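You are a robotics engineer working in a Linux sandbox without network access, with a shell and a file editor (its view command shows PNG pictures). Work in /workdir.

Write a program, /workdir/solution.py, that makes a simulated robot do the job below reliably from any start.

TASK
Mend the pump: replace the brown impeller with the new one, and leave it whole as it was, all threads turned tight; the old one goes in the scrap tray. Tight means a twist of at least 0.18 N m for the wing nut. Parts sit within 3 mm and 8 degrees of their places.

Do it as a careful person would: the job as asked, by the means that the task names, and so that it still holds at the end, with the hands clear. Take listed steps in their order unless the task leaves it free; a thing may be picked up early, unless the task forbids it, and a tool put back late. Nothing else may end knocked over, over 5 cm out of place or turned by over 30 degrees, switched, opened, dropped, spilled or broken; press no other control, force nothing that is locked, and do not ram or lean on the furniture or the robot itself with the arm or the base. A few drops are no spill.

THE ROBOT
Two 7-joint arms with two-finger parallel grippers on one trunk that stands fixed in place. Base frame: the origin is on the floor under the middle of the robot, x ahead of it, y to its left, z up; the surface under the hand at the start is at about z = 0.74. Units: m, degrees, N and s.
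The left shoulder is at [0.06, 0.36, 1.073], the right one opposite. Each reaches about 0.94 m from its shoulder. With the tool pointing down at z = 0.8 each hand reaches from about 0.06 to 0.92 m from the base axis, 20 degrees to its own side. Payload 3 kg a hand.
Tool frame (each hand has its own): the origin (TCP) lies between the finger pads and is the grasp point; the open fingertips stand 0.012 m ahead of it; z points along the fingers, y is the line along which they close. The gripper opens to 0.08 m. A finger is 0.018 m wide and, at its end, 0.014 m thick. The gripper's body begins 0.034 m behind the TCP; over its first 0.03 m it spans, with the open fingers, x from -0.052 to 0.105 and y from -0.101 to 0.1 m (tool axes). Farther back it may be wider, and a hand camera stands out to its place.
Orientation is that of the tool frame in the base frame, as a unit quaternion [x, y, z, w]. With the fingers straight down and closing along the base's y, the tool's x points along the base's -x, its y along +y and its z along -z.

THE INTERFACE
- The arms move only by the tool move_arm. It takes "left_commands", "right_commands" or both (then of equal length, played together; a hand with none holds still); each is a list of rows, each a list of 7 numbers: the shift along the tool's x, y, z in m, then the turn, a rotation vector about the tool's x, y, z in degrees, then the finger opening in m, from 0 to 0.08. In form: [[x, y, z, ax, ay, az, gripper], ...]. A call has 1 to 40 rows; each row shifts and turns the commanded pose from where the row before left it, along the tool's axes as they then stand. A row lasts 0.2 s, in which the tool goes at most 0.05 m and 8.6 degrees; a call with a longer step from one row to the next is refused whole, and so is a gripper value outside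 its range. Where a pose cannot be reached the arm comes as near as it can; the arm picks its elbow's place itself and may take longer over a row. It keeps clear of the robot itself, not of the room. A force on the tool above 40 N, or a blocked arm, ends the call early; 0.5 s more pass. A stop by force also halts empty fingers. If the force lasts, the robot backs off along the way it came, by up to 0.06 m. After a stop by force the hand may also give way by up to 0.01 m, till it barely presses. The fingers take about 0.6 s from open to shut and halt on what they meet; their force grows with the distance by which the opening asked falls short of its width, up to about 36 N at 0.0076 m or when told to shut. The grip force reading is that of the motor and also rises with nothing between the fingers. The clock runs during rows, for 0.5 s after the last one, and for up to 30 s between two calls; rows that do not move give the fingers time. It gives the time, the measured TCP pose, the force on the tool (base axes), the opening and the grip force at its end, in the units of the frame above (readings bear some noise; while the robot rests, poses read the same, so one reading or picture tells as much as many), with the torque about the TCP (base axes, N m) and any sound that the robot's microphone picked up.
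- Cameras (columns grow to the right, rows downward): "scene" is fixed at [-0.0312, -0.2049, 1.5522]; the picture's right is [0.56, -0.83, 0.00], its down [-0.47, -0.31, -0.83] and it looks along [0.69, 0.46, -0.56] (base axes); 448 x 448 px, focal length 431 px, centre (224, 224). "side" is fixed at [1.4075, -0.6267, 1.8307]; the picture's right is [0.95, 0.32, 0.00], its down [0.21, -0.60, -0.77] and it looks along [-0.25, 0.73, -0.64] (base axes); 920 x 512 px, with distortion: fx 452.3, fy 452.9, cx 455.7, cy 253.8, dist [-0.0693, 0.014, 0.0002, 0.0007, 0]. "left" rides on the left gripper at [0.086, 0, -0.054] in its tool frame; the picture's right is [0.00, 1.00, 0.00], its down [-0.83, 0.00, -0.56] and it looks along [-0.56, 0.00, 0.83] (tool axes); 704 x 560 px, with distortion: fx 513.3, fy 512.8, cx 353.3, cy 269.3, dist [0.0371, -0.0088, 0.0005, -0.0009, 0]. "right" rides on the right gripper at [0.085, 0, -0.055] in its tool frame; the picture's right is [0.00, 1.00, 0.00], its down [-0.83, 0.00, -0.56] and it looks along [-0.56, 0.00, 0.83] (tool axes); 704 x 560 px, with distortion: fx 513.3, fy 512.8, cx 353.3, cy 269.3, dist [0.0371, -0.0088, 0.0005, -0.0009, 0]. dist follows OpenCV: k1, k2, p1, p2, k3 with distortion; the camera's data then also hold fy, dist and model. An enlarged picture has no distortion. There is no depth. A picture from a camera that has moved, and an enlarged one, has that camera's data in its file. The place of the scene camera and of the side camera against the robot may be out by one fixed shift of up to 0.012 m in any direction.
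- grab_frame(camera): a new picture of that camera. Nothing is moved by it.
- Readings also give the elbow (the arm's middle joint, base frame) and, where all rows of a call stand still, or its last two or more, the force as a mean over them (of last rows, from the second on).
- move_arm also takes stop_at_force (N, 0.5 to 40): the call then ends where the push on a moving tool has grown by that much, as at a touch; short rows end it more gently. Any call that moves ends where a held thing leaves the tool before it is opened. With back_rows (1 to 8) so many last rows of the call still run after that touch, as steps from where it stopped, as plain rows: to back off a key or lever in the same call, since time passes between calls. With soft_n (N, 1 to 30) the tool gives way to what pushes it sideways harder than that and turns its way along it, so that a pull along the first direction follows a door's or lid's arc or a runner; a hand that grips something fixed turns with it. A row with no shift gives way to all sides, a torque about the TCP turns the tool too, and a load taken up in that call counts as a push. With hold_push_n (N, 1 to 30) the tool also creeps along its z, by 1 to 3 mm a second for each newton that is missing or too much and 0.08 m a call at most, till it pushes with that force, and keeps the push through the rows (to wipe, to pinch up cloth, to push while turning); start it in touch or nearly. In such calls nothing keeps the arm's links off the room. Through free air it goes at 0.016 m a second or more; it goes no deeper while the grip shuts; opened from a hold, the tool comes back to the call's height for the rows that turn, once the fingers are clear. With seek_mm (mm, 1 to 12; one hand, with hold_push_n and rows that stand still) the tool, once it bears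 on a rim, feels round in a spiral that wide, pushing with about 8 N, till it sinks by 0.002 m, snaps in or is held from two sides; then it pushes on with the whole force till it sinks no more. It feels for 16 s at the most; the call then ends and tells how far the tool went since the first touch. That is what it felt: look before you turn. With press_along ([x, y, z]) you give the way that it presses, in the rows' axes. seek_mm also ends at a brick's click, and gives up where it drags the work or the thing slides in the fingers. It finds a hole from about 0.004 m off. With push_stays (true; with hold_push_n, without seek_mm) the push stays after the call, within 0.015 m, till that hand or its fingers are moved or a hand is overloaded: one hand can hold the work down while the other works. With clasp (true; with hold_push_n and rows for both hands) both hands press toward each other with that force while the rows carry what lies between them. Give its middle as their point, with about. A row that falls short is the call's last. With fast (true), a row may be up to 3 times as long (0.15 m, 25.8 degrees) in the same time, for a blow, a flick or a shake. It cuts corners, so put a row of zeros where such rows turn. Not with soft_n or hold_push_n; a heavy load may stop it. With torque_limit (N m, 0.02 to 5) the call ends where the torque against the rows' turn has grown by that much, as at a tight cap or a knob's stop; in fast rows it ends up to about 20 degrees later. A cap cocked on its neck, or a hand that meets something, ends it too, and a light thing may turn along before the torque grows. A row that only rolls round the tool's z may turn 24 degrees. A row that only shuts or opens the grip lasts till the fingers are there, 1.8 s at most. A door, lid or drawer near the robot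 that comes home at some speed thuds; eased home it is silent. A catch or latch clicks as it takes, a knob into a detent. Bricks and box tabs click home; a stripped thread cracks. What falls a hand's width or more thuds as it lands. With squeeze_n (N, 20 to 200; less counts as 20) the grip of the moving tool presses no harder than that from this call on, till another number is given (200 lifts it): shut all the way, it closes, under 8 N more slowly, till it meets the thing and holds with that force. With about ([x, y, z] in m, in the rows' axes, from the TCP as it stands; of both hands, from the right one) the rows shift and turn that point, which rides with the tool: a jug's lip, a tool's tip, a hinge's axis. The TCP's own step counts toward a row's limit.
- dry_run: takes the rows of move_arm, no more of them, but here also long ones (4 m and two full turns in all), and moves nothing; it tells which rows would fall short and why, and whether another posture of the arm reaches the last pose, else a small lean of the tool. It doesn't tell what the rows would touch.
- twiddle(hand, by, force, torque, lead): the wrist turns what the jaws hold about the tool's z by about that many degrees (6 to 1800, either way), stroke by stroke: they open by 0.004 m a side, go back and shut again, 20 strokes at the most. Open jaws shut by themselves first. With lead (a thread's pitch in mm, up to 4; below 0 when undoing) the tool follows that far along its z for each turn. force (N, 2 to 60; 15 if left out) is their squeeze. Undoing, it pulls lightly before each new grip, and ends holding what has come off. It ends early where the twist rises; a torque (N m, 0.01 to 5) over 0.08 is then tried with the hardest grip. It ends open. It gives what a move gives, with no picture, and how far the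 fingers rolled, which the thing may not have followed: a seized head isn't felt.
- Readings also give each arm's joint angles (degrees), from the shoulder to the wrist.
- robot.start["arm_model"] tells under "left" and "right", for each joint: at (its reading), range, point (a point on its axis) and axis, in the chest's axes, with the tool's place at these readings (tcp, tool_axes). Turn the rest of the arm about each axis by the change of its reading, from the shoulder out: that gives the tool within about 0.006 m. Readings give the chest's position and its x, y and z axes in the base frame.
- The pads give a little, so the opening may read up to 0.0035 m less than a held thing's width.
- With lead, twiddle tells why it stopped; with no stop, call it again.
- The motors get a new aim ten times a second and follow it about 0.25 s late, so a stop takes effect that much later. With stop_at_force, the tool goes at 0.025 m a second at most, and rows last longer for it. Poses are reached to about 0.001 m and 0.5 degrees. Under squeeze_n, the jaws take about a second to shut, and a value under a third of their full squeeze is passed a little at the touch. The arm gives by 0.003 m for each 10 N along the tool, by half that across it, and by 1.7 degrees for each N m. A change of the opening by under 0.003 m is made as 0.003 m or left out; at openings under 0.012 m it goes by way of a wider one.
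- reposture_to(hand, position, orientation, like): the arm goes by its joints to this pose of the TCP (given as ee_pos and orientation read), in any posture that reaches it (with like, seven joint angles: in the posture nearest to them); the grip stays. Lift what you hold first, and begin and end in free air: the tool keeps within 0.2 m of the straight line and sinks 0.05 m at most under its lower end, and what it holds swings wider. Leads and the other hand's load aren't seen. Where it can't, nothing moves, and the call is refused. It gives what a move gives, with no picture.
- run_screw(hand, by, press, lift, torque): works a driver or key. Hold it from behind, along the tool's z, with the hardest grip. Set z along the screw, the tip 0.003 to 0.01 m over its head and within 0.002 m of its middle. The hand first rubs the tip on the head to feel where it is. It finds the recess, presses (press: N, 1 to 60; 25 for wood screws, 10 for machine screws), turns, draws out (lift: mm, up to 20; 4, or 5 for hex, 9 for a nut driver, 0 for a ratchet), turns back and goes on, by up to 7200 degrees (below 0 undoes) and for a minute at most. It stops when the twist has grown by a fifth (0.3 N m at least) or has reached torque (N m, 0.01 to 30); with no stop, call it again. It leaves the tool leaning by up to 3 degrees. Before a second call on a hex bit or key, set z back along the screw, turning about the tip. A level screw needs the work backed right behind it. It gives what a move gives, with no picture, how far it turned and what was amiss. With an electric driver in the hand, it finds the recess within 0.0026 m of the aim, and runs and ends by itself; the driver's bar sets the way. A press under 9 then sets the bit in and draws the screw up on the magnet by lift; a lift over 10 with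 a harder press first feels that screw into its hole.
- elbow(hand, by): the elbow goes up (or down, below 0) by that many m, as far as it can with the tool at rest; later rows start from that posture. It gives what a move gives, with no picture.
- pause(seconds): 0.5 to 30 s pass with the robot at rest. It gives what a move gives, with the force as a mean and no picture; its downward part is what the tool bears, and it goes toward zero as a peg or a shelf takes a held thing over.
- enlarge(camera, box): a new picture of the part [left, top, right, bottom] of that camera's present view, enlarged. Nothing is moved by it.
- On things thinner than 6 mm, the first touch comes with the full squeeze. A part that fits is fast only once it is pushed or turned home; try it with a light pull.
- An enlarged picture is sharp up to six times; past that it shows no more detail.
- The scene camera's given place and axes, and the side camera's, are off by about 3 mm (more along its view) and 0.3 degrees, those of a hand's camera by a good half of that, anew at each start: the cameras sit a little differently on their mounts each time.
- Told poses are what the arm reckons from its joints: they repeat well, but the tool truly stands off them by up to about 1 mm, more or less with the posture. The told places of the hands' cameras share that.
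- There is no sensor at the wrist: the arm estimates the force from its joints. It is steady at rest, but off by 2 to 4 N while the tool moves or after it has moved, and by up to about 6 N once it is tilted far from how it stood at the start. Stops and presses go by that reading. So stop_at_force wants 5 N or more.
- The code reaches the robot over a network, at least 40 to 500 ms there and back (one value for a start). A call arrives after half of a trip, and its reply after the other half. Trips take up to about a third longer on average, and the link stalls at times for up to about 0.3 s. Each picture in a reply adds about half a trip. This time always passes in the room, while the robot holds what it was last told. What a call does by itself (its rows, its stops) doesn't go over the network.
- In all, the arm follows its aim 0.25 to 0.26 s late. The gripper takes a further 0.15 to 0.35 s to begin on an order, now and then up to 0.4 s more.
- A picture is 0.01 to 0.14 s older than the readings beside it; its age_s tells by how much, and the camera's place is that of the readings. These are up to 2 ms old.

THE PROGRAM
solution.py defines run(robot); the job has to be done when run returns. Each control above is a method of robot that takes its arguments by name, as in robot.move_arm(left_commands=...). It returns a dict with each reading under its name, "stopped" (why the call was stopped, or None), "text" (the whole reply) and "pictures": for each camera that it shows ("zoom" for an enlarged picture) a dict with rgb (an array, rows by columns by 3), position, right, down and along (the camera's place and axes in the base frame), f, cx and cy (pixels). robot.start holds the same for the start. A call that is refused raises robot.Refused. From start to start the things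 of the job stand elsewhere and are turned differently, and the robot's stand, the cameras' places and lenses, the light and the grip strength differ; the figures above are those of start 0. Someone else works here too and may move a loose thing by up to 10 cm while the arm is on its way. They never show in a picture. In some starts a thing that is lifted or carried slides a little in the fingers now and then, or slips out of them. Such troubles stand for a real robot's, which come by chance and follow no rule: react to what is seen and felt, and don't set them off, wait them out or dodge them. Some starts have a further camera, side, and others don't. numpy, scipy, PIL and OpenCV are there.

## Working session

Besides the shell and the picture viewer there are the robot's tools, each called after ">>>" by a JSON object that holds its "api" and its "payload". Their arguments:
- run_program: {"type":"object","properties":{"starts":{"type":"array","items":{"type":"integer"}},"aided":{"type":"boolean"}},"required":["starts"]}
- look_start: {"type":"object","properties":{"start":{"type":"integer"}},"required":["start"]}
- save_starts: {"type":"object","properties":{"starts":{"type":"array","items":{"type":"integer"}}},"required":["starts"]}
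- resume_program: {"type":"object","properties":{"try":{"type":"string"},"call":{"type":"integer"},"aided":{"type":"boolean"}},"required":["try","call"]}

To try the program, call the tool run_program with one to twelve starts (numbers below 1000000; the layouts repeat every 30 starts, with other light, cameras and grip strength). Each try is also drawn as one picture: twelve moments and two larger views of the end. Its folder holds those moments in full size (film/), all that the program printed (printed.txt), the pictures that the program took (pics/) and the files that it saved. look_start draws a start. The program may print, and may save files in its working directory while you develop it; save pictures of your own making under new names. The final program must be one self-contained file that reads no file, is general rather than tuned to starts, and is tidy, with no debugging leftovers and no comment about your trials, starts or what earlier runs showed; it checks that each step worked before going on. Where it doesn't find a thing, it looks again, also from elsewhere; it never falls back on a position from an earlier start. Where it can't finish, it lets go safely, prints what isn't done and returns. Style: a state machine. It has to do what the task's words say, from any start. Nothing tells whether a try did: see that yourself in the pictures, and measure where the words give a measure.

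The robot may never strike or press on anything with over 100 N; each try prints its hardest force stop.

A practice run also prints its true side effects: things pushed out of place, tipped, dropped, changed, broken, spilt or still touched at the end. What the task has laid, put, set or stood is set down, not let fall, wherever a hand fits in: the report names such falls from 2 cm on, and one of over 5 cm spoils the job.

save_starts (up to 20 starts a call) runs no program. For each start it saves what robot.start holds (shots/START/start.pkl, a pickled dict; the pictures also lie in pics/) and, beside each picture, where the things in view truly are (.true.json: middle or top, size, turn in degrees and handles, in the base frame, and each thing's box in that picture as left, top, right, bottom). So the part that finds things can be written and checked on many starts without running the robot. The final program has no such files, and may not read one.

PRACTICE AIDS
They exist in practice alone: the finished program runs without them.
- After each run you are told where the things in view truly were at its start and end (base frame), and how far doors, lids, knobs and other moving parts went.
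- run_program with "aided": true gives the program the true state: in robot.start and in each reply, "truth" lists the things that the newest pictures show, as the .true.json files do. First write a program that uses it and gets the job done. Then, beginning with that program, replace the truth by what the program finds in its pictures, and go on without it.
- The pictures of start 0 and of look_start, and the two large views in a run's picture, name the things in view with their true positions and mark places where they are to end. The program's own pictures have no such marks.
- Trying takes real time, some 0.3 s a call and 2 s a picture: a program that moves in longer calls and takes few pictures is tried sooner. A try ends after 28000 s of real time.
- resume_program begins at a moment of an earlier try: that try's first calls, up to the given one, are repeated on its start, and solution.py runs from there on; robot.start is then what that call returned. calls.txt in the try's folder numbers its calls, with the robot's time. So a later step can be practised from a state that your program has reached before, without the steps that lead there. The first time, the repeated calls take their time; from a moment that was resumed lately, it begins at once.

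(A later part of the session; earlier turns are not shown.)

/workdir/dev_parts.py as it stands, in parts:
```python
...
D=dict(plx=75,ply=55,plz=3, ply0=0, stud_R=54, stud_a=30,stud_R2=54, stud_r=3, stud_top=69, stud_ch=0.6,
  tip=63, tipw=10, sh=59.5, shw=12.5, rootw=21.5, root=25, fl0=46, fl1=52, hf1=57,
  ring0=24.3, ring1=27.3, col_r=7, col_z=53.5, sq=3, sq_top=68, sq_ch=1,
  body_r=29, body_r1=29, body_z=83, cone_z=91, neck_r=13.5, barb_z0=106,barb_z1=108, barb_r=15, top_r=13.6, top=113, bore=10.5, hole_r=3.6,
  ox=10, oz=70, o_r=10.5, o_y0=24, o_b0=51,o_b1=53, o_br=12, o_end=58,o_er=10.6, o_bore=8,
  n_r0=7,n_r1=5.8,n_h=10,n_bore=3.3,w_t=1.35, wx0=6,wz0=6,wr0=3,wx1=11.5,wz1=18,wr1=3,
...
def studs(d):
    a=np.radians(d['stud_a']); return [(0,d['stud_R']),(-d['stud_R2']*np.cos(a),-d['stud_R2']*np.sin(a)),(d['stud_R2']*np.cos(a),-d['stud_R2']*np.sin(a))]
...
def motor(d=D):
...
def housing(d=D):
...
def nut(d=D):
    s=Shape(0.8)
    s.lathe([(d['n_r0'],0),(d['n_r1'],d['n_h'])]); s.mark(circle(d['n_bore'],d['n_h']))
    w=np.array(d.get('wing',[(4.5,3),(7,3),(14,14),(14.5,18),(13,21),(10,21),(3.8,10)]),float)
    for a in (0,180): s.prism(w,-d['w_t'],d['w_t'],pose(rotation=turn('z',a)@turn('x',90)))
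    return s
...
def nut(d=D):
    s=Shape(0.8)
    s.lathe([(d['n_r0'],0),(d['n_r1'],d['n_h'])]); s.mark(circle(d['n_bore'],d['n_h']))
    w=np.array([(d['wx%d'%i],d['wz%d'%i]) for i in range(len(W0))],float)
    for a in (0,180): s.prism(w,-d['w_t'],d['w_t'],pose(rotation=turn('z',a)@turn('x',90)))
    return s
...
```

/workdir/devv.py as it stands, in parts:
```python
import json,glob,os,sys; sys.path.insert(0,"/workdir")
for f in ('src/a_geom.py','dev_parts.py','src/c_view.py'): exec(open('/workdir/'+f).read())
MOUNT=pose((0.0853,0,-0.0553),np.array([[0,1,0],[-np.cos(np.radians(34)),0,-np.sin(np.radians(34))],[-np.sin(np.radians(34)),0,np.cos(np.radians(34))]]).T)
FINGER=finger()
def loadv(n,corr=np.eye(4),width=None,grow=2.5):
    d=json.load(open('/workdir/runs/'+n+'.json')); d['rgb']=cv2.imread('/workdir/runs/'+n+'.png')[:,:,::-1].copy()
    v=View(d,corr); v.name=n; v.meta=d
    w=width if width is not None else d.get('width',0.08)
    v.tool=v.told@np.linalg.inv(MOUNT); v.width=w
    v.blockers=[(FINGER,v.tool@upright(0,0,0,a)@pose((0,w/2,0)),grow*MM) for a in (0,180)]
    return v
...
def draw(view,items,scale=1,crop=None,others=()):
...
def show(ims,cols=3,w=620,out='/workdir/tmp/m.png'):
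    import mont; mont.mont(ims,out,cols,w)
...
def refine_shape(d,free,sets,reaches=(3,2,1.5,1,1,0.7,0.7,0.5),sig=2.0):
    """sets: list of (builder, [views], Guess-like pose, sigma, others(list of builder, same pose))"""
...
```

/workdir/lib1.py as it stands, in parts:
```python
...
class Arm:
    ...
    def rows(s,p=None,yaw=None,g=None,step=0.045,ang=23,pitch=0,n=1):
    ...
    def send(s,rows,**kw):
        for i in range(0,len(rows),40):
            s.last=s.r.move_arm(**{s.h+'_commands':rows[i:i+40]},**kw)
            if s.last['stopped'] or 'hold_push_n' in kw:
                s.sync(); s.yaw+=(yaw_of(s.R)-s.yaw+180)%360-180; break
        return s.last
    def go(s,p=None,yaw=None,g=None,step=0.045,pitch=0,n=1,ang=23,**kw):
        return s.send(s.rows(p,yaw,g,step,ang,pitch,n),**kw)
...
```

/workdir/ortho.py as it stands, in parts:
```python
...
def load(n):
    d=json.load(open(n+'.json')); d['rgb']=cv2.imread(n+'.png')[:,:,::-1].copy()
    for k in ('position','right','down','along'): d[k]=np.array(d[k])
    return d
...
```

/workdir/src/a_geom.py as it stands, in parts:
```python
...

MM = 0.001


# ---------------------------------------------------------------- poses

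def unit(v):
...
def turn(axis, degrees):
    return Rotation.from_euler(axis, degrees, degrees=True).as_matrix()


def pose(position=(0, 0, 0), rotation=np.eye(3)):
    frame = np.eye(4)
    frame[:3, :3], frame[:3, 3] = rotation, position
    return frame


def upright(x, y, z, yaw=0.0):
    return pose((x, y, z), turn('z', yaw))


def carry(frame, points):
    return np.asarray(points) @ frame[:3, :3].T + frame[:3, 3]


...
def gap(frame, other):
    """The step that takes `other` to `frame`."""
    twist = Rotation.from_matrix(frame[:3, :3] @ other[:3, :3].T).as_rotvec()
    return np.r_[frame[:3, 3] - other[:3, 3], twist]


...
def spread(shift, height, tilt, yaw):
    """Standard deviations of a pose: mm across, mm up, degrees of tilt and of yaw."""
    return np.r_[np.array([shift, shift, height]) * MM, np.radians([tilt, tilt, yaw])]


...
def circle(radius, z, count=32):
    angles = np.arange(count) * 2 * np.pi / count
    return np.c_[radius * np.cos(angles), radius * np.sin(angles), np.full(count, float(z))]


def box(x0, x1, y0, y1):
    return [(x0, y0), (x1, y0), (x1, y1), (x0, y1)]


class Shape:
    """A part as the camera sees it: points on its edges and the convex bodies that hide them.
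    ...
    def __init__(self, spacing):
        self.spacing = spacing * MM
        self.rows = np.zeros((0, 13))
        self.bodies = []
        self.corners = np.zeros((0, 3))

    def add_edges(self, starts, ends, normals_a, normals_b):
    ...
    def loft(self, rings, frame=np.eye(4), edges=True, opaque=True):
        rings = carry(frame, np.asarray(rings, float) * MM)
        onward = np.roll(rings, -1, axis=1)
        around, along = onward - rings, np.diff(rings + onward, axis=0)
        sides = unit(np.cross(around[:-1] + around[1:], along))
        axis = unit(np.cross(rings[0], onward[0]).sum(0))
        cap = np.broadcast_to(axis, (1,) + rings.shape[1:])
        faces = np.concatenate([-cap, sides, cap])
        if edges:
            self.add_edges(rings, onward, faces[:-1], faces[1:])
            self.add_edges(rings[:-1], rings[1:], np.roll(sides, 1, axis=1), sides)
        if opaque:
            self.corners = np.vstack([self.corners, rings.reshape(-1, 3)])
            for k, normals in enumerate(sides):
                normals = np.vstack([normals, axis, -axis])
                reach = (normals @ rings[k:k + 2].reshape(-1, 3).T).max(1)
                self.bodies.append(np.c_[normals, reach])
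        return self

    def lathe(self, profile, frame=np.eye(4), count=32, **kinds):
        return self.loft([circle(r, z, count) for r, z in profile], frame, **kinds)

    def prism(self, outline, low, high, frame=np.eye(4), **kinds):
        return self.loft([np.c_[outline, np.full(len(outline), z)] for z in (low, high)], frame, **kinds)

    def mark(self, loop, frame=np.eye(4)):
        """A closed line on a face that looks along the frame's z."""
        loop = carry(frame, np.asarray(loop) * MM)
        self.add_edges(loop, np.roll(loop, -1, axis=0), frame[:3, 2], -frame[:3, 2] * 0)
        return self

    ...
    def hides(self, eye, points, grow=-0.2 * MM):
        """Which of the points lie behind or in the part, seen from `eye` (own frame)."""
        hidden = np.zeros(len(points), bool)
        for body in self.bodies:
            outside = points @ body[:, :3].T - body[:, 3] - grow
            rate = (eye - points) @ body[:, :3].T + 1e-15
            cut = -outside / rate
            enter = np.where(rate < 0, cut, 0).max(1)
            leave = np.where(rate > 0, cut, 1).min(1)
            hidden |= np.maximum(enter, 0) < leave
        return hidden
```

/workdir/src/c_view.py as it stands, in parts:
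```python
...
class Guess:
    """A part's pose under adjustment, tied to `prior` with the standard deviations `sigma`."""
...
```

View /workdir/tmp/m.png

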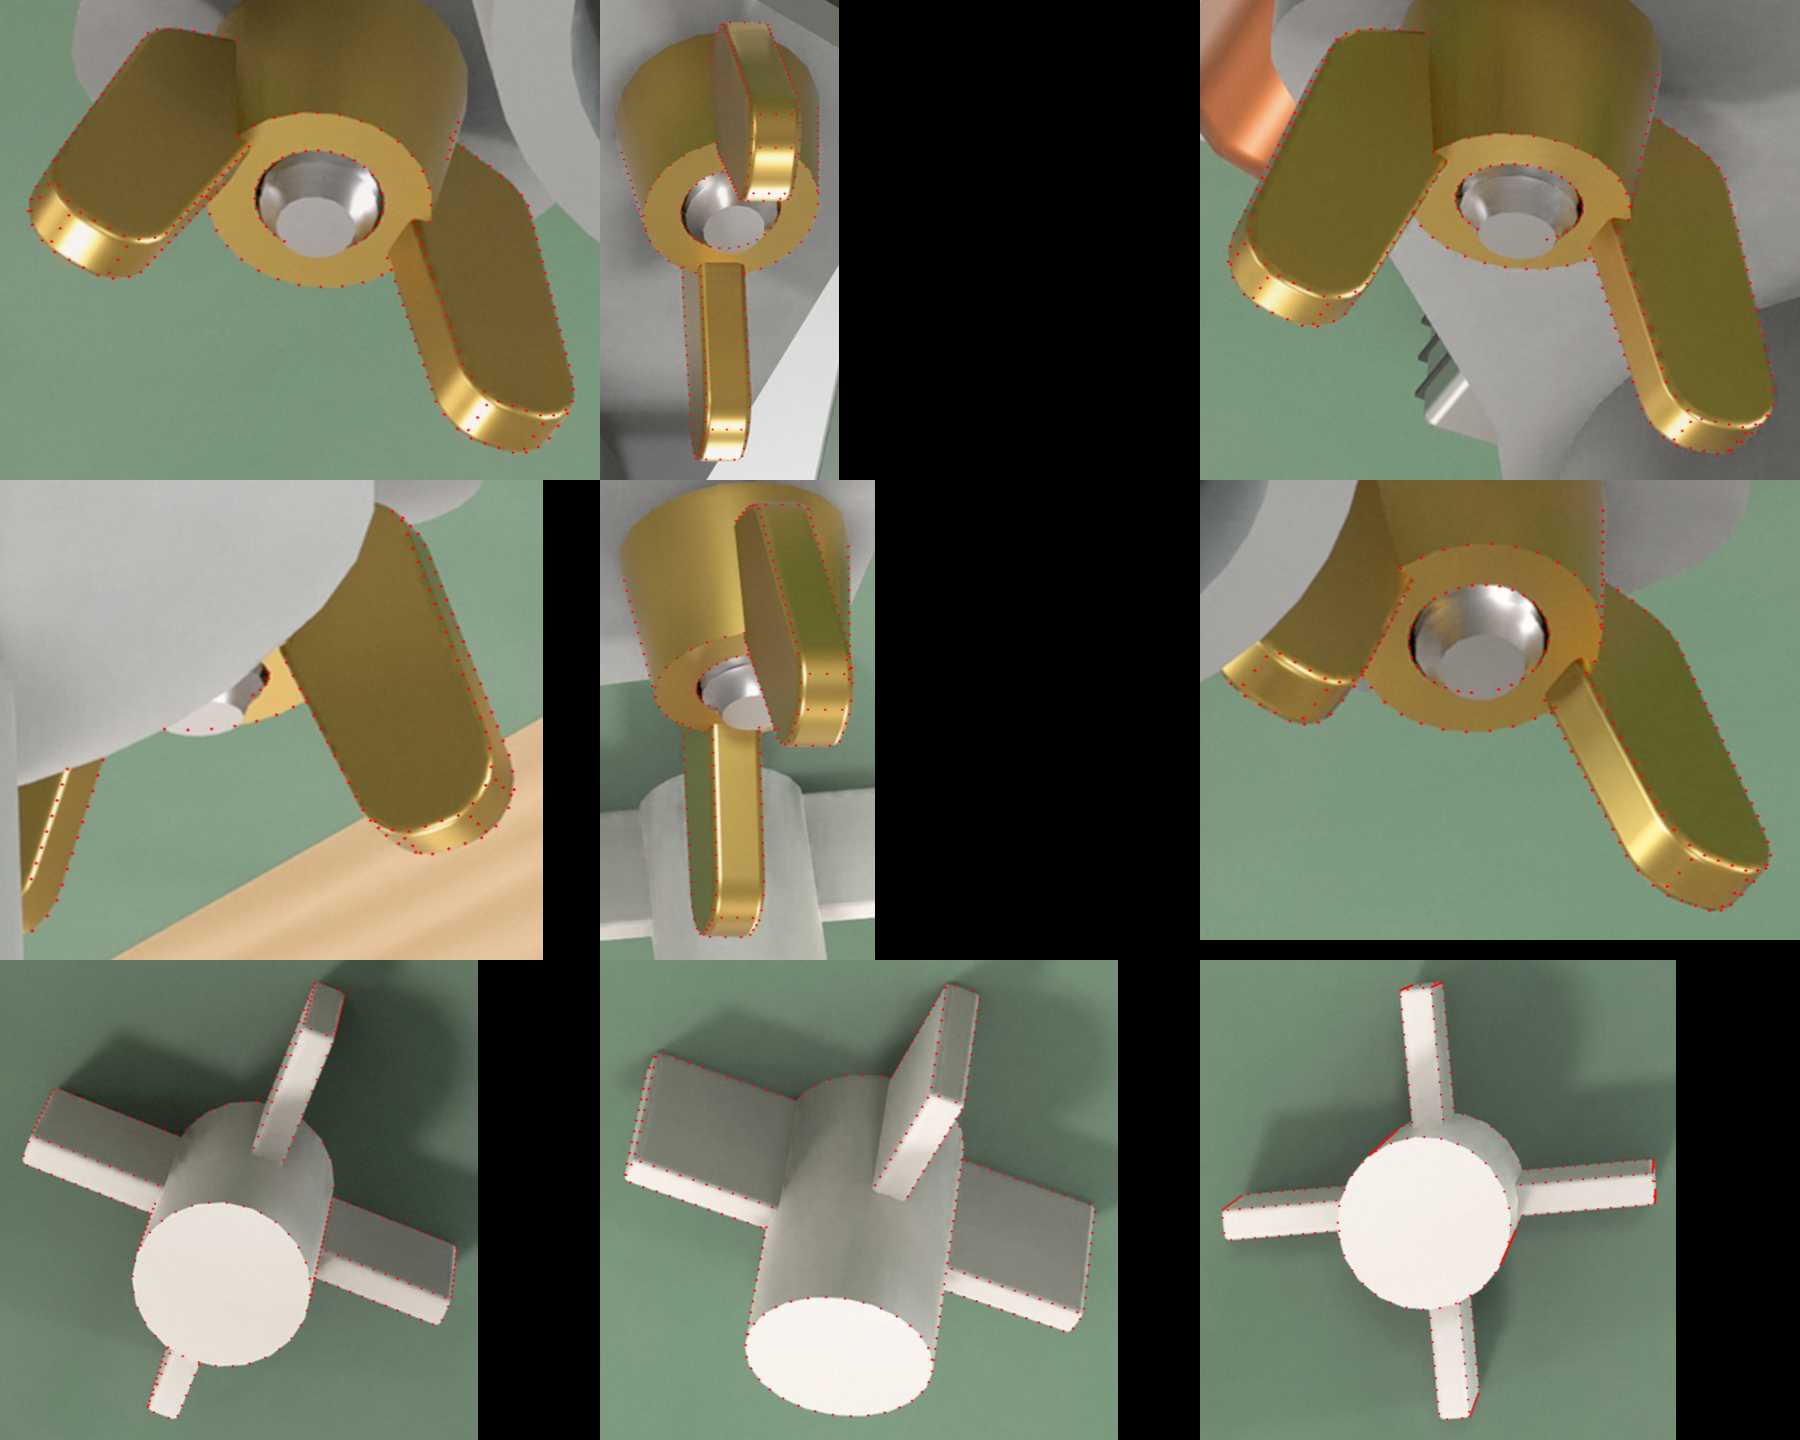

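```bash
cd /workdir; cat >> dev_parts.py <<'EOF'
D.update(plz=5,fl0=45.1,fl1=51.85,hf1=57,body_z=82.15,cone_z=90.15,barb_z0=107.6,barb_z1=108.05,top=113.25,oz=70.15,stud_top=68.6,
 n_r0=7,n_r1=5.8,n_h=9.9,n_bore=3.33,w_t=1.45,i_r=8,v_r=20.95,v_h=12.85,v_z0=0.15)
W0=[(5,2),(9.16,3.3),(11.08,4.5),(14.58,16.75),(14.58,18.55),(13.24,20.1),(11.6,20.6),(10.05,20.5),(8.46,19.3),(4.61,9.65)]
for i,(a,b) in enumerate(W0): D['wx%d'%i]=a; D['wz%d'%i]=b
def nutstud(d=D):
    s=nut(d); s.lathe([(d['stud_r'],2),(d['stud_r'],d['stud_top']-57-d['stud_chz']),(d['stud_r']-d['stud_ch'],d['stud_top']-57)],count=20); return s
def finger():
    s=Shape(2)
    s.prism(box(-9,9,0,10),-12,12)
    s.loft([np.c_[box(-9,9,10,18),[-12]*4],np.c_[box(-9,9,10,14),[12]*4]])
    s.loft([np.c_[box(-12,12,22,36),[-34]*4],np.c_[box(-9,9,8,18),[-12]*4]])
    return s
EOF
cat > tmp/t6.py <<'EOF'
exec(open('/workdir/devv.py').read())
import pickle
d0,out,PP=pickle.load(open('/workdir/tmp/d.pkl','rb'))
H=housing(); M=motor()
sets=[];VS=[]
N=nut()
for s in (0,3):
    for f in sorted(glob.glob('/workdir/runs/011_start%d/n*_*.png'%s)):
        n=f[len('/workdir/runs/'):-4]; k,j=map(int,os.path.basename(n)[1:].split('_'))
        v=loadv(n,out[s][1]); P=PP['011_start%d/v%d'%(s,k)]@upright(0,0,-0.00025)
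        x,y=studs(D)[j]; v.blockers+=[(H,P,-0.3*MM)]
        g=Guess(N,P@upright(x*MM,y*MM,0.057),spread(0.3,0.3,0.1,0.5))
        sets.append((nutstud,[v],g.pose,g.sigma,[])); VS.append(v)
free='n_r0 n_r1 n_h n_bore w_t stud_top stud_ch stud_chz'.split()+['w%s%d'%(a,i) for i in range(len(W0)) for a in 'xz']
d,G=refine_shape(D,free,sets,(1,1,0.7,0.5,0.4,0.3,0.3),sig=0.5)
print(np.mean([gap(x.pose,x.prior)[:3]*1000 for x in G],0),np.mean([x.score for x in G]))
ims=[]
for n in ('f60','f30','f12'):
    v=loadv('011_start0/'+n,out[0][1]); B=v.blockers; v.blockers=[]; ims.append(draw(v,[(b[0],b[1]) for b in B],1.5)[480:]); print(v.width)
cv2.imwrite('/workdir/tmp/m.png',np.vstack(ims))
EOF
python3 tmp/t6.py
```

```text
n_r0=7.01(0.01), n_r1=5.80(0.01), n_h=9.96(0.03), n_bore=3.33(0.01), w_t=1.45(0.01), stud_top=69.02(0.03), stud_ch=0.97(0.02), stud_chz=1.48(0.06), wx0=5.00(0.48), wz0=1.99(0.20), wx1=9.56(0.23), wz1=3.53(0.14), wx2=11.13(0.04), wz2=4.72(0.07), wx3=14.68(0.04), wz3=17.23(0.15), wx4=14.55(0.06), wz4=18.61(0.12), wx5=13.53(0.09), wz5=19.94(0.08), wx6=11.55(0.24), wz6=20.51(0.06), wx7=9.74(0.12), wz7=20.38(0.07), wx8=8.47(0.05), wz8=19.39(0.09), wx9=4.60(0.19), wz9=9.65(0.46)
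[-0.0181427   0.04002003 -0.05660487] 0.9265805900091253
0.0601
0.03
0.012
```

View /workdir/tmp/m.png

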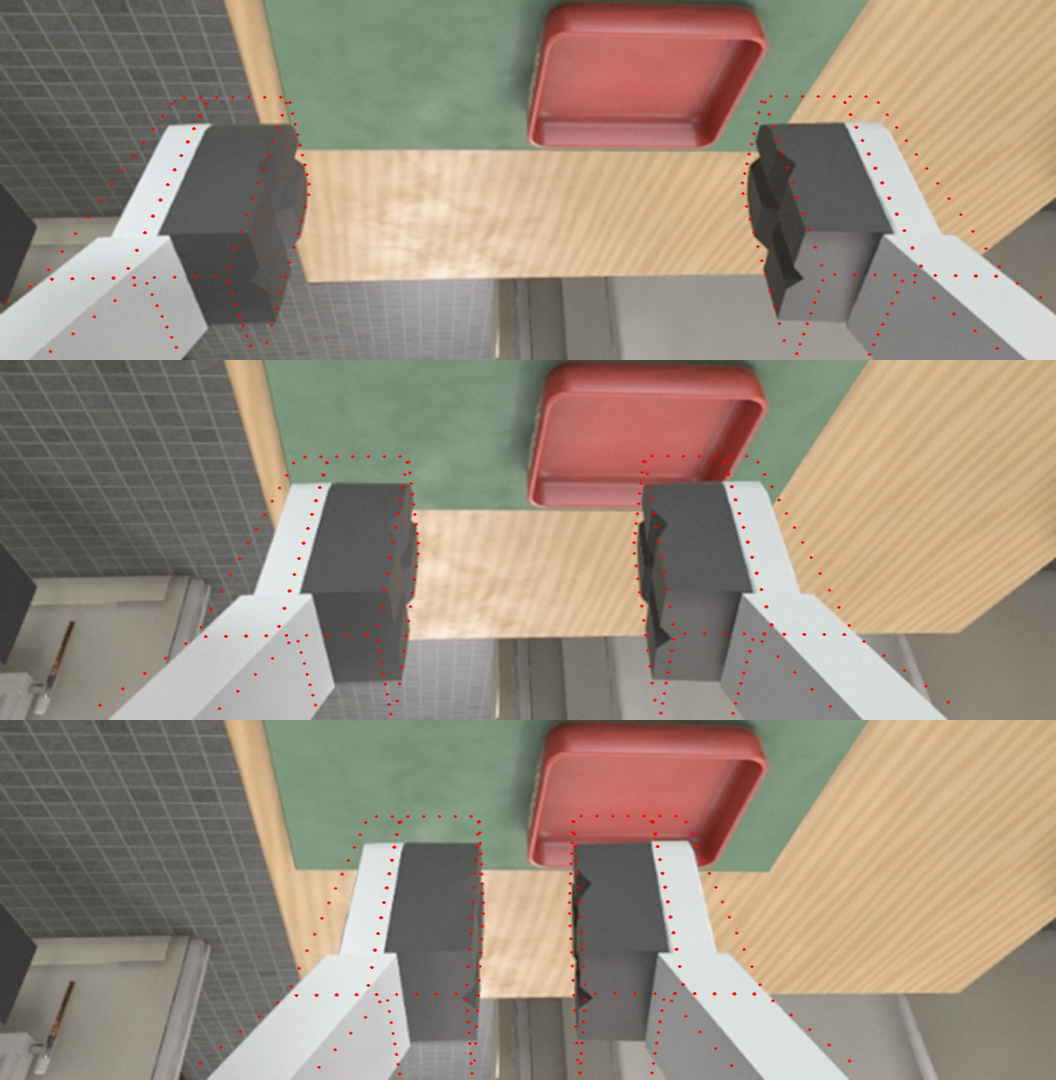

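```bash
cd /workdir; sed -n '/^def run/,$p' runs/006_start0/solution.py | head -60; cut -c1-210 runs/006_start0/printed.txt | tail -32; python3 - <<'EOF'
import pickle
s=pickle.load(open('shots/3/start.pkl','rb')); print(list(s)); print(s['arm_model']['left']); print(s['chest position'] if 'chest position' in s else '')
EOF
```

```text
def run(robot):
    import time
    L=Arm(robot,'left') if 'left_width' in robot.start else None
    L.g=0
    mv=lambda rows,**kw:L.call('move_arm',left_commands=rows,**kw)
    r=mv([[0.001,0,-0.003,0,0,0,0]]); brief(r,tag='off')
    r=mv([[0,0,0.003,0,0,0,0]]*6,stop_at_force=5); brief(r,tag='down'); tr(r,'nut')
    r=mv([[0,0,0,0,0,0,0]]*3); brief(r,tag='rest'); tr(r,'nut')
    r=snap(robot,'a')
    r=mv([[0,0,0.0001,0,0,22.5,0]]*8); brief(r,tag='turn'); tr(r,'nut')
    r=mv([[0,0,-0.003,0,0,0,0]]); brief(r,tag='pull'); tr(r,'nut')
    r=mv([[0,0,0.002,0,0,0,0]]); brief(r,tag='back'); tr(r,'nut')
    g=0.007
    r=mv([[0,0,0,0,0,0,g]]*4); brief(r,tag='open'); tr(r,'nut')
    a=12
    for k in range(10):
        t0=time.time()
        back=180+(a if k else 0)
        rows=[[0,0,-0.014,0,0,0,g]]+[[0,0,0,0,0,-back/8,g]]*8+[[0,0,0,0,0,0,g]]+[[0,0,0.0145,0,0,0,g]]+[[0,0,0,0,0,(180+a)/8,g]]*8
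        r=mv(rows); brief(r,tag='slot%d'%k); tr(r,'nut'); print('real',time.time()-t0)
    for k in range(4):
        back=180+(a if k==0 else 0)
        rows=[[0,0,-0.014,0,0,0,g]]+[[0,0,0,0,0,-back/8,g]]*8+[[0,0,0,0,0,0,g]]+[[0,0,0.0145,0,0,0,g]]+[[0,0,0,0,0,0,0]]*4
        r=mv(rows); brief(r,tag='grip%d'%k)
        r=mv([[0,0,0,0,0,6,0]]*30,torque_limit=0.25); brief(r,tag='tight%d'%k); tr(r,'nut','motor')
        if r['stopped']: break
        mv([[0,0,0,0,0,0,g]]*4)
    r=mv([[0,0,0,0,0,0,0]]*3); brief(r,tag='rest'); tr(r,'nut')
    for k in range(4):
        r=mv([[0,0,0,0,0,3,0]]+[[0,0,0,0,0,0,0]]*2); brief(r,tag='more'); tr(r,'nut','motor')
       wing nut [0.514, 0.136, 0.817] 60.0 0 [0.807, 0.828]
grip1 t 202.0 p [0.5144, 0.1358, 0.8337] yaw 59.2 F [-1.7, 1.6, 1.3] T [-0.16, -0.22, 0.16] w 0.0022 g 35.9 j7 81.8 stop None
tight1 t 203.9 p [0.5145, 0.1357, 0.8337] yaw 39.5 F [-0.3, 1.3, -0.6] T [0.14, -0.22, -0.1] w 0.0022 g 36.3 j7 63.9 stop stopped in row 5 (left hand): the torque grew by the amount asked; the commanded pose is
    >> stopped in row 5 (left hand): the torque grew by the amount asked; the commanded pose is now the measured one
       drain pump motor [0.566, 0.158, 0.784] -121.0 0 [0.75, 0.819]
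       wing nut [0.609, 0.133, 0.817] -121.0 0 [0.807, 0.828]
       wing nut [0.561, 0.214, 0.817] -121.0 0 [0.807, 0.828]
       wing nut [0.514, 0.136, 0.817] 39.0 0 [0.807, 0.828]
rest t 205.1 p [0.5145, 0.1357, 0.8337] yaw 39.6 F [-0.4, 1.3, -0.6] T [0.06, -0.14, -0.07] w 0.0022 g 36.0 j7 63.9 stop None
       wing nut [0.609, 0.133, 0.817] -121.0 0 [0.807, 0.828]
       wing nut [0.561, 0.214, 0.817] -121.0 0 [0.807, 0.828]
       wing nut [0.514, 0.136, 0.817] 39.0 0 [0.807, 0.828]
more t 206.3 p [0.5145, 0.1358, 0.8337] yaw 37.4 F [-2.6, -0.5, 0.0] T [0.33, -0.54, 0.5] w 0.0024 g 36.1 j7 61.8 stop None
       drain pump motor [0.566, 0.158, 0.784] -121.0 0 [0.75, 0.819]
       wing nut [0.609, 0.133, 0.817] -121.0 0 [0.807, 0.828]
       wing nut [0.561, 0.214, 0.817] -121.0 0 [0.807, 0.828]
       wing nut [0.514, 0.136, 0.817] 38.0 0 [0.807, 0.828]
more t 207.5 p [0.5145, 0.1358, 0.8337] yaw 34.6 F [-1.4, 0.9, 1.8] T [0.29, -0.54, 0.56] w 0.0024 g 35.6 j7 59.1 stop None
       drain pump motor [0.566, 0.158, 0.784] -121.0 0 [0.75, 0.819]
       wing nut [0.609, 0.133, 0.817] -121.0 0 [0.807, 0.828]
       wing nut [0.561, 0.214, 0.817] -121.0 0 [0.807, 0.828]
       wing nut [0.514, 0.136, 0.817] 36.0 0 [0.807, 0.828]
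more t 208.7 p [0.5145, 0.1358, 0.8337] yaw 31.7 F [-0.7, -0.2, 0.4] T [0.19, -0.35, 0.46] w 0.0024 g 35.9 j7 56.6 stop None
       drain pump motor [0.566, 0.158, 0.784] -121.0 0 [0.75, 0.819]
       wing nut [0.609, 0.133, 0.817] -121.0 0 [0.807, 0.828]
       wing nut [0.561, 0.214, 0.817] -121.0 0 [0.807, 0.828]
       wing nut [0.514, 0.136, 0.817] 33.0 0 [0.807, 0.828]
more t 209.8 p [0.5145, 0.1358, 0.8337] yaw 28.6 F [-0.5, 0.4, 1.2] T [0.13, -0.23, 0.49] w 0.0025 g 35.7 j7 53.8 stop None
       drain pump motor [0.566, 0.158, 0.784] -121.0 0 [0.75, 0.819]
       wing nut [0.609, 0.133, 0.817] -121.0 0 [0.807, 0.828]
       wing nut [0.561, 0.214, 0.817] -121.0 0 [0.807, 0.828]
       wing nut [0.514, 0.136, 0.817] 30.0 0 [0.807, 0.828]
['stopped', 'text', 'time', 'left_ee_pos', 'left_orientation', 'left_contact_force', 'left_wrist_torque', 'left_width', 'left_grasp_force', 'left_joint angles', 'left_elbow', 'right_ee_pos', 'right_orientation', 'right_contact_force', 'right_wrist_torque', 'right_width', 'right_grasp_force', 'right_joint angles', 'right_elbow', 'chest position', 'chest axes', 'pictures', 'arm_model']
{'at': [12.9, 3.57, 6.51, 111.02, -0.46, 65.49, 19.66], 'range': [[-164.0, 164.0], [-99.0, 99.0], [-164.0, 164.0], [6.0, 174.0], [-164.0, 164.0], [-33.0, 179.0], [-209.0, 119.0]], 'point': [[0.06, 0.36, 0.0], [0.06, 0.36, 0.0], [0.0792, 0.3556, 0.3154], [0.1568, 0.3282, 0.3103], [0.5184, 0.2002, 0.2257], [0.5184, 0.2002, 0.2257], [0.6012, 0.1708, 0.1186]], 'axis': [[0.0, 0.0, -1.0], [0.2233, 0.9748, 0.0], [-0.0606, 0.0139, -0.9981], [0.3322, 0.9432, -0.0071], [-0.8569, 0.3049, 0.4157], [0.3353, 0.9421, 0.0002], [0.0008, -0.0005, 1.0]], 'slides': [False, False, False, False, False, False, False], 'tcp': [0.6011, 0.1708, 0.0186], 'tool_axes': [[-1.0, -0.0013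, 0.0008], [-0.0013, 1.0, 0.0005], [-0.0008, 0.0005, -1.0]]}
[-0.0001, -0.0001, 1.0728]
```

```bash
cd /workdir; grep -h ">>" runs/*/printed.txt | sed 's/[0-9.]\+/N/g' | sort | uniq -c | sort -rn | cut -c1-330 | head -20
```

```text
     60     >> stops so far: N, the hardest at N N
     13     >> stopped in row N (left hand): the force on the tool changed by as much as was asked; the commanded pose now lies on the row's line, as far along as the tool got
     12     >> head pan, tilt: [N, N]
      1     >> strokes: N
      1     >> stopped: the force on the tool changed by as much as was asked; the commanded pose is now the measured one
      1     >> stopped in row N (left hand): the torque grew by the amount asked; the commanded pose is now the measured one
      1     >> fingers rolled: -N
```

```bash
cd /workdir; cat lib1.py > solution.py; cat >> solution.py <<'EOF'
def run(robot):
    A=Arm(robot,'left')
    mv=lambda rows,**kw: robot.move_arm(left_commands=rows,**kw)
    try:
        mv([[0.02,0.02,0,0,0,23,0.08]]); print('shift+roll ok'); mv([[0,0,0,0,0,-23,0.08],[-0.02,-0.02,0,0,0,0,0.08]])
    except robot.Refused as e: print('refused',e)
    for lim in (0.25,0.4,0.6):
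        for s in (1,-1):
            r=mv([[0,0,0,0,0,s*12,0.08]]*12,torque_limit=lim) if lim==0.25 else mv([[0,0,0,0,0,s*23,0.08]]*6,torque_limit=lim)
            print(lim,s,r['stopped'] and r['stopped'][:20],end='; ')
    A=Arm(type('R',(),dict(start=r,move_arm=robot.move_arm,pause=robot.pause)),'left'); A.r=robot
    for T,yaw in (([0.56,0.2,0.90],-90),([0.74,0.1,0.90],-40),([0.70,0.3,0.90],30)):
        T=np.array(T); A.go(T+[0,0,0.03],yaw); A.send(A.rows(T,step=0.015)+A.rows(n=1)); o=[]
        for i in range(4):
            e=T-A.mp; o.append((e*1000).round(1)); A.send(A.rows(A.p+e)+A.rows(n=1))
        e=T-A.mp; o.append((e*1000).round(1))
        A.go(A.p-[0,0,0.008],stop_at_force=5,step=0.002); o.append(((T-A.mp)*1000).round(1))
        print(*o,A.last['stopped'])
    r=A.go([0.9,0.1,0.95]); print([l for l in r['text'].split('\n') if not l.startswith(('left_','right_'))],r['stopped'])
EOF
```

```text
(no output)
```

>>> {"api": "run_program", "payload": {"starts": [4], "aided": true}}

```text
start 4: the program ran to its end; ended at 51 s after 29 calls; force stops 0; side effects: none; picture: runs/012_start4/film.png
truly, at the start (base frame, m): drain pump motor middle [0.528, 0.314, 0.784], turned -69.0 degrees; impeller middle [0.429, 0.065, 0.757], turned 49.0 degrees; pump housing middle [0.528, 0.314, 0.832], turned -69.0 degrees; wing nut middle [0.575, 0.332, 0.817], turned -69.0 degrees; wing nut middle [0.481, 0.346, 0.817], turned -69.0 degrees; wing nut middle [0.514, 0.26, 0.817], turned -69.0 degrees; scrap tray top [0.563, -0.032, 0.754], turned 1.0 degrees; scrap tray middle [0.563, -0.032, 0.761], turned 1.0 degrees; green parts board middle [0.588, 0.221, 0.745], turned -88.0 degrees
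truly, at the end (base frame, m): drain pump motor middle [0.528, 0.314, 0.784], turned -69.0 degrees; impeller middle [0.429, 0.065, 0.757], turned 49.0 degrees; pump housing middle [0.528, 0.314, 0.832], turned -69.0 degrees; wing nut middle [0.575, 0.332, 0.817], turned -69.0 degrees; wing nut middle [0.481, 0.346, 0.817], turned -69.0 degrees; wing nut middle [0.514, 0.26, 0.817], turned -69.0 degrees; scrap tray top [0.563, -0.032, 0.754], turned 1.0 degrees; drain pump leaflet middle [0.87, 0.25, 0.873], turned -91.0 degrees; green parts board middle [0.588, 0.221, 0.745], turned -88.0 degrees; scrap tray middle [0.563, -0.032, 0.761], turned 1.0 degrees; waffle iron middle [1.17, 0.034, 0.929], turned 180.0 degrees; waffle iron lid middle [1.17, 0.051, 0.982], turned to -0.0 degrees (shut 0.0, open 100.0)
truly, parts that move: waffle iron lid turns from 0 (shut) to 100 (open) degrees: -0 at the start, -0 to -0 on the way, -0 at the end
refused row 1 steps farther than a row can; nothing moved
0.25 1 None; 0.25 -1 None; 0.4 1 None; 0.4 -1 None; 0.6 1 None; 0.6 -1 None; [ 1.1  0.8 -0.4] [-0.2  0.   0.1] [-0.2  0.   0.1] [-0.2  0.   0.1] [ 0.8 -0.2 -0.1] [0.5 0.  6.7] stopped in row 5 (left hand): the force on the tool changed by as much as was asked; the commanded pose now lies on the row's line, as far along as the tool got
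[ 34.7 -18.1   7.5] [ 31.  -15.5   6.7] [ 30.9 -15.7   6.5] [ 30.9 -15.7   6.5] [ 30.9 -15.7   6.5] [ 31.1 -15.5  14.2] None
[ 111.4 -105.3   32.7] [19.2 18.   0. ] [-2.8  2.3  0.5] [-0.4  0.4 -0.5] [-0.4  0.4 -0.4] [-0.5 -0.2  8.5] None
['time: 50.6', "left joints allow a turn about the tool's z of: [270.0, -60.0]", 'chest position: [0.0002, 0.0001, 1.0732]', 'chest axes: [[1.0, 0.0, -0.0001], [0.0, 1.0, -0.0001], [0.0001, 0.0001, 1.0]]'] None
```

```bash
cd /workdir; cat > src/b_parts.py <<'EOF'


# ---------------------------------------------------------------- the parts of the pump
# The motor's frame has its origin on the shaft's axis at the foot of the base plate, and its y
# towards the single stud. Every other part has its origin in the middle of its underside.

STUDS = [54 * np.array([np.cos(a), np.sin(a), 0]) * MM for a in np.radians([90, 212, 328])]
HOUSING_SEAT, NUT_SEAT, IMPELLER_SEAT = 51.9 * MM, 57 * MM, 53.8 * MM
STUD_TOP = SHAFT_TOP = 69 * MM
THREAD_LENGTH, THREAD_PITCH = 6 * MM, 1 * MM


def add_flange(shape, low, high):
    half = [(22.25, 24.4), (12.9, 60.2), (9.2, 62.8)]
    ear = np.array(half + [(-x, y) for x, y in half[::-1]])
    ears = [ear @ turn('z', angle)[:2, :2].T for angle in (0, 122, 238)]
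    shape.prism(np.vstack(ears), low, high, opaque=False)
    for piece in ears + [np.vstack([ear[[0, -1]] for ear in ears])]:
        shape.prism(piece, low, high, edges=False)


def motor_shape():
    shape = Shape(2.5).prism(box(-74.9, 74.9, -54.8, 54.8), 0, 5)
    shape.prism(box(-32, 32, -30, 30), 5, 45, edges=False).prism(box(-50, 50, -18, 18), 5, 38, edges=False)
    add_flange(shape, 45.1, 51.85)
    for stud in STUDS:
        shape.lathe([(3, 51.85), (3, 67.5), (2.03, 69)], pose(stud), count=20)
    shape.mark(circle(24.4, 51.85, 48)).mark(circle(27.6, 51.85, 48)).lathe([(7, 51.85), (7, 53.4)])
    return shape.loft([np.c_[box(-r, r, -r, r), [z] * 4] for r, z in ((3, 53.4), (3, 67.3), (2, 68.8))])


def housing_shape():
    shape = Shape(2.5)
    add_flange(shape, 0, 5.1)
    shape.lathe([(28.05, 5.1), (28.05, 30.25), (14, 38.25), (14, 55.7), (15.18, 56.15), (14, 61.35)], count=48)
    shape.mark(circle(10.77, 61.35))
    for stud in STUDS:
        shape.mark(circle(3.6, 5.1, 16), pose(stud))
    outlet = pose(np.array([8, 0, 18.25]) * MM, turn('x', 90))
    return shape.lathe([(10.05, 25), (10.05, 51.5), (11.3, 52), (10, 57.1)], outlet).mark(circle(6.8, 57.1), outlet)


def nut_shape():
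    shape = Shape(0.8).lathe([(7, 0), (5.8, 10)]).mark(circle(3.33, 10))
    wing = [(5, 2), (9.56, 3.55), (11.13, 4.75), (14.68, 17.25), (14.55, 18.65), (13.53, 19.95),
            (11.55, 20.55), (9.74, 20.4), (8.47, 19.4), (4.6, 9.65)]
    for side in (0, 180):
        shape.prism(wing, -1.45, 1.45, pose(rotation=turn('z', side) @ turn('x', 90)))
    return shape


def impeller_shape():
    shape = Shape(1.2).lathe([(8, 0), (8, 25)])
    for side in (0, 90):
        shape.prism(box(-20.95, 20.95, -1.49, 1.49), 0.15, 12.85, upright(0, 0, 0, side))
    return shape


def tray_shape():
    angles = np.radians(np.arange(0, 91, 22.5))
    corner = 45 + 10 * np.c_[np.cos(angles), np.sin(angles)]
    outline = np.vstack([corner @ turn('z', side)[:2, :2].T for side in (0, 90, 180, 270)])
    return Shape(4).prism(outline, 2, 21)


def finger_shape():
    shape = Shape(3).prism(box(-9, 9, 0, 14.5), -7.5, 7.5).prism(box(-5, 5, 0, 14), 7, 12)
    return shape.loft([np.c_[box(-12, 12, 22, 44), [-34] * 4], np.c_[box(-10, 10, 8, 17), [-6.5] * 4]])


MOTOR, HOUSING, NUT = motor_shape(), housing_shape(), nut_shape()
IMPELLER, TRAY, FINGER = impeller_shape(), tray_shape(), finger_shape()
PUMP = motor_shape().join(HOUSING, pose((0, 0, HOUSING_SEAT)))
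EOF
python3 - <<'EOF'
import re
s=open('/workdir/src/a_geom.py').read()
s=s.replace("""        self.bodies = []
        self.corners = np.zeros((0, 3))
""","""        self.bodies = []
""")
s=s.replace("""            self.corners = np.vstack([self.corners, rings.reshape(-1, 3)])
            for k, normals in enumerate(sides):
                normals = np.vstack([normals, axis, -axis])
                reach = (normals @ rings[k:k + 2].reshape(-1, 3).T).max(1)
                self.bodies.append(np.c_[normals, reach])
        return self
""","""            for k, normals in enumerate(sides):
                self.bodies.append((rings[k:k + 2].reshape(-1, 3), np.vstack([normals, axis, -axis])))
        return self

    def join(self, other, frame):
        turned = other.rows[:, 3:12].reshape(-1, 3) @ frame[:3, :3].T
        rows = np.c_[carry(frame, other.rows[:, :3]), turned.reshape(-1, 9), other.rows[:, 12]]
        self.rows = np.vstack([self.rows, rows])
        self.bodies += [(carry(frame, corners), normals @ frame[:3, :3].T) for corners, normals in other.bodies]
        return self

    @property
    def points(self):
        return self.rows[:, :3]
""")
s=s.replace("""        for body in self.bodies:
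            outside = points @ body[:, :3].T - body[:, 3] - grow
            rate = (eye - points) @ body[:, :3].T + 1e-15
""","""        for corners, normals in self.bodies:
            outside = points @ normals.T - (corners @ normals.T).max(0) - grow
            rate = (eye - points) @ normals.T + 1e-15
""")
s=s.replace("-frame[:3, 2] * 0)","np.zeros(3))")
s=s.replace("MM = 0.001\n","""MM = 0.001
PIXEL_MIDDLE = 0.5     # a pixel's middle in the coordinates of the cameras' data
CLEAR_STEP = 0.010     # a change of tone per pixel that counts as an edge
EDGE_DOUBT = 2.0       # doubt in an edge point, as a multiple of the matching blur
""")
open('/workdir/src/a_geom.py','w').write(s)
s=open('/workdir/devv.py').read()
s=s.replace("'dev_parts.py'","'src/b_parts.py'").replace("FINGER=finger()\n","")
open('/workdir/devv.py','w').write(s)
EOF
cat > tmp/t7.py <<'EOF'
exec(open('/workdir/devv.py').read())
import pickle
print(pickle.load(open('/workdir/shots/4/start.pkl','rb'))['right_ee_pos'])
def chroma(rgb):
    c=np.log(cv2.GaussianBlur(rgb.astype(np.float32),(0,0),1)+4); return np.dstack([c[...,0]-c[...,1],c[...,2]-c[...,1],c[...,1]])
ims=[]
for s in range(20):
  for cam in ('left','right'):
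    rgb=cv2.imread('/workdir/shots/%d/pics/000_%s.png'%(s,cam))[:,:,::-1]; c=chroma(rgb)
    g=(c[...,0]<-0.12)&(c[...,1]<-0.05); b=np.median(c[g],0) if g.sum()>2000 else np.zeros(3)
    w=(c[...,0]-b[0]>0.35)&(c[...,0]-b[0]<0.95)&(c[...,1]-b[1]<0.02)
    if cam=='left': print(s,'board',b.round(2),np.percentile(c[g][:,:2]-b[:2],[2,98],axis=0).T.round(2).tolist() if g.sum() else '','wood',np.percentile((c[w]-b).astype(float),[5,50,95],axis=0).T.round(2).tolist()) if s%2==0 else None; ims.append(rgb[:,:,::-1].copy())
show(ims,5,360)
EOF
python3 tmp/t7.py | sed 's/\(\.[0-9][0-9]\)[0-9]*/\1/g'
```

```text
[0.57, -0.02, 1.05]
0 board [-0.25 -0.23  4.63] [[-0.04, 0.05], [-0.03, 0.03]] wood [[0.44, 0.47, 0.5], [-0.19, -0.13, -0.05], [-0.28, 0.33, 0.45]]
2 board [-0.21 -0.29  5.2 ] [[-0.04, 0.05], [-0.04, 0.03]] wood [[0.36, 0.45, 0.55], [-0.22, -0.14, -0.06], [-1.06, 0.03, 0.19]]
4 board [-0.32 -0.23  4.95] [[-0.04, 0.08], [-0.04, 0.03]] wood [[0.44, 0.47, 0.51], [-0.18, -0.11, -0.05], [-0.71, 0.16, 0.3]]
6 board [-0.24 -0.3   5.2 ] [[-0.04, 0.07], [-0.04, 0.04]] wood [[0.36, 0.42, 0.51], [-0.2, -0.12, -0.03], [-0.75, 0.13, 0.23]]
8 board [-0.31 -0.21  5.  ] [[-0.03, 0.06], [-0.04, 0.04]] wood [[0.46, 0.49, 0.52], [-0.18, -0.12, -0.05], [-0.72, 0.16, 0.28]]
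10 board [-0.26 -0.27  4.87] [[-0.04, 0.06], [-0.03, 0.04]] wood [[0.44, 0.48, 0.51], [-0.18, -0.11, -0.05], [-0.62, 0.2, 0.36]]
12 board [-0.29 -0.26  4.93] [[-0.04, 0.06], [-0.04, 0.03]] wood [[0.45, 0.48, 0.51], [-0.18, -0.11, -0.06], [-0.56, 0.13, 0.33]]
14 board [-0.2  -0.36  4.94] [[-0.04, 0.04], [-0.05, 0.05]] wood [[0.43, 0.49, 0.52], [-0.22, -0.15, -0.06], [-0.68, 0.23, 0.36]]
16 board [-0.21 -0.37  4.95] [[-0.04, 0.05], [-0.03, 0.03]] wood [[0.4, 0.44, 0.51], [-0.2, -0.1, -0.03], [-0.58, 0.3, 0.4]]
18 board [-0.24 -0.3   4.93] [[-0.04, 0.06], [-0.04, 0.05]] wood [[0.43, 0.47, 0.53], [-0.2, -0.12, -0.05], [-0.63, 0.22, 0.32]]
```

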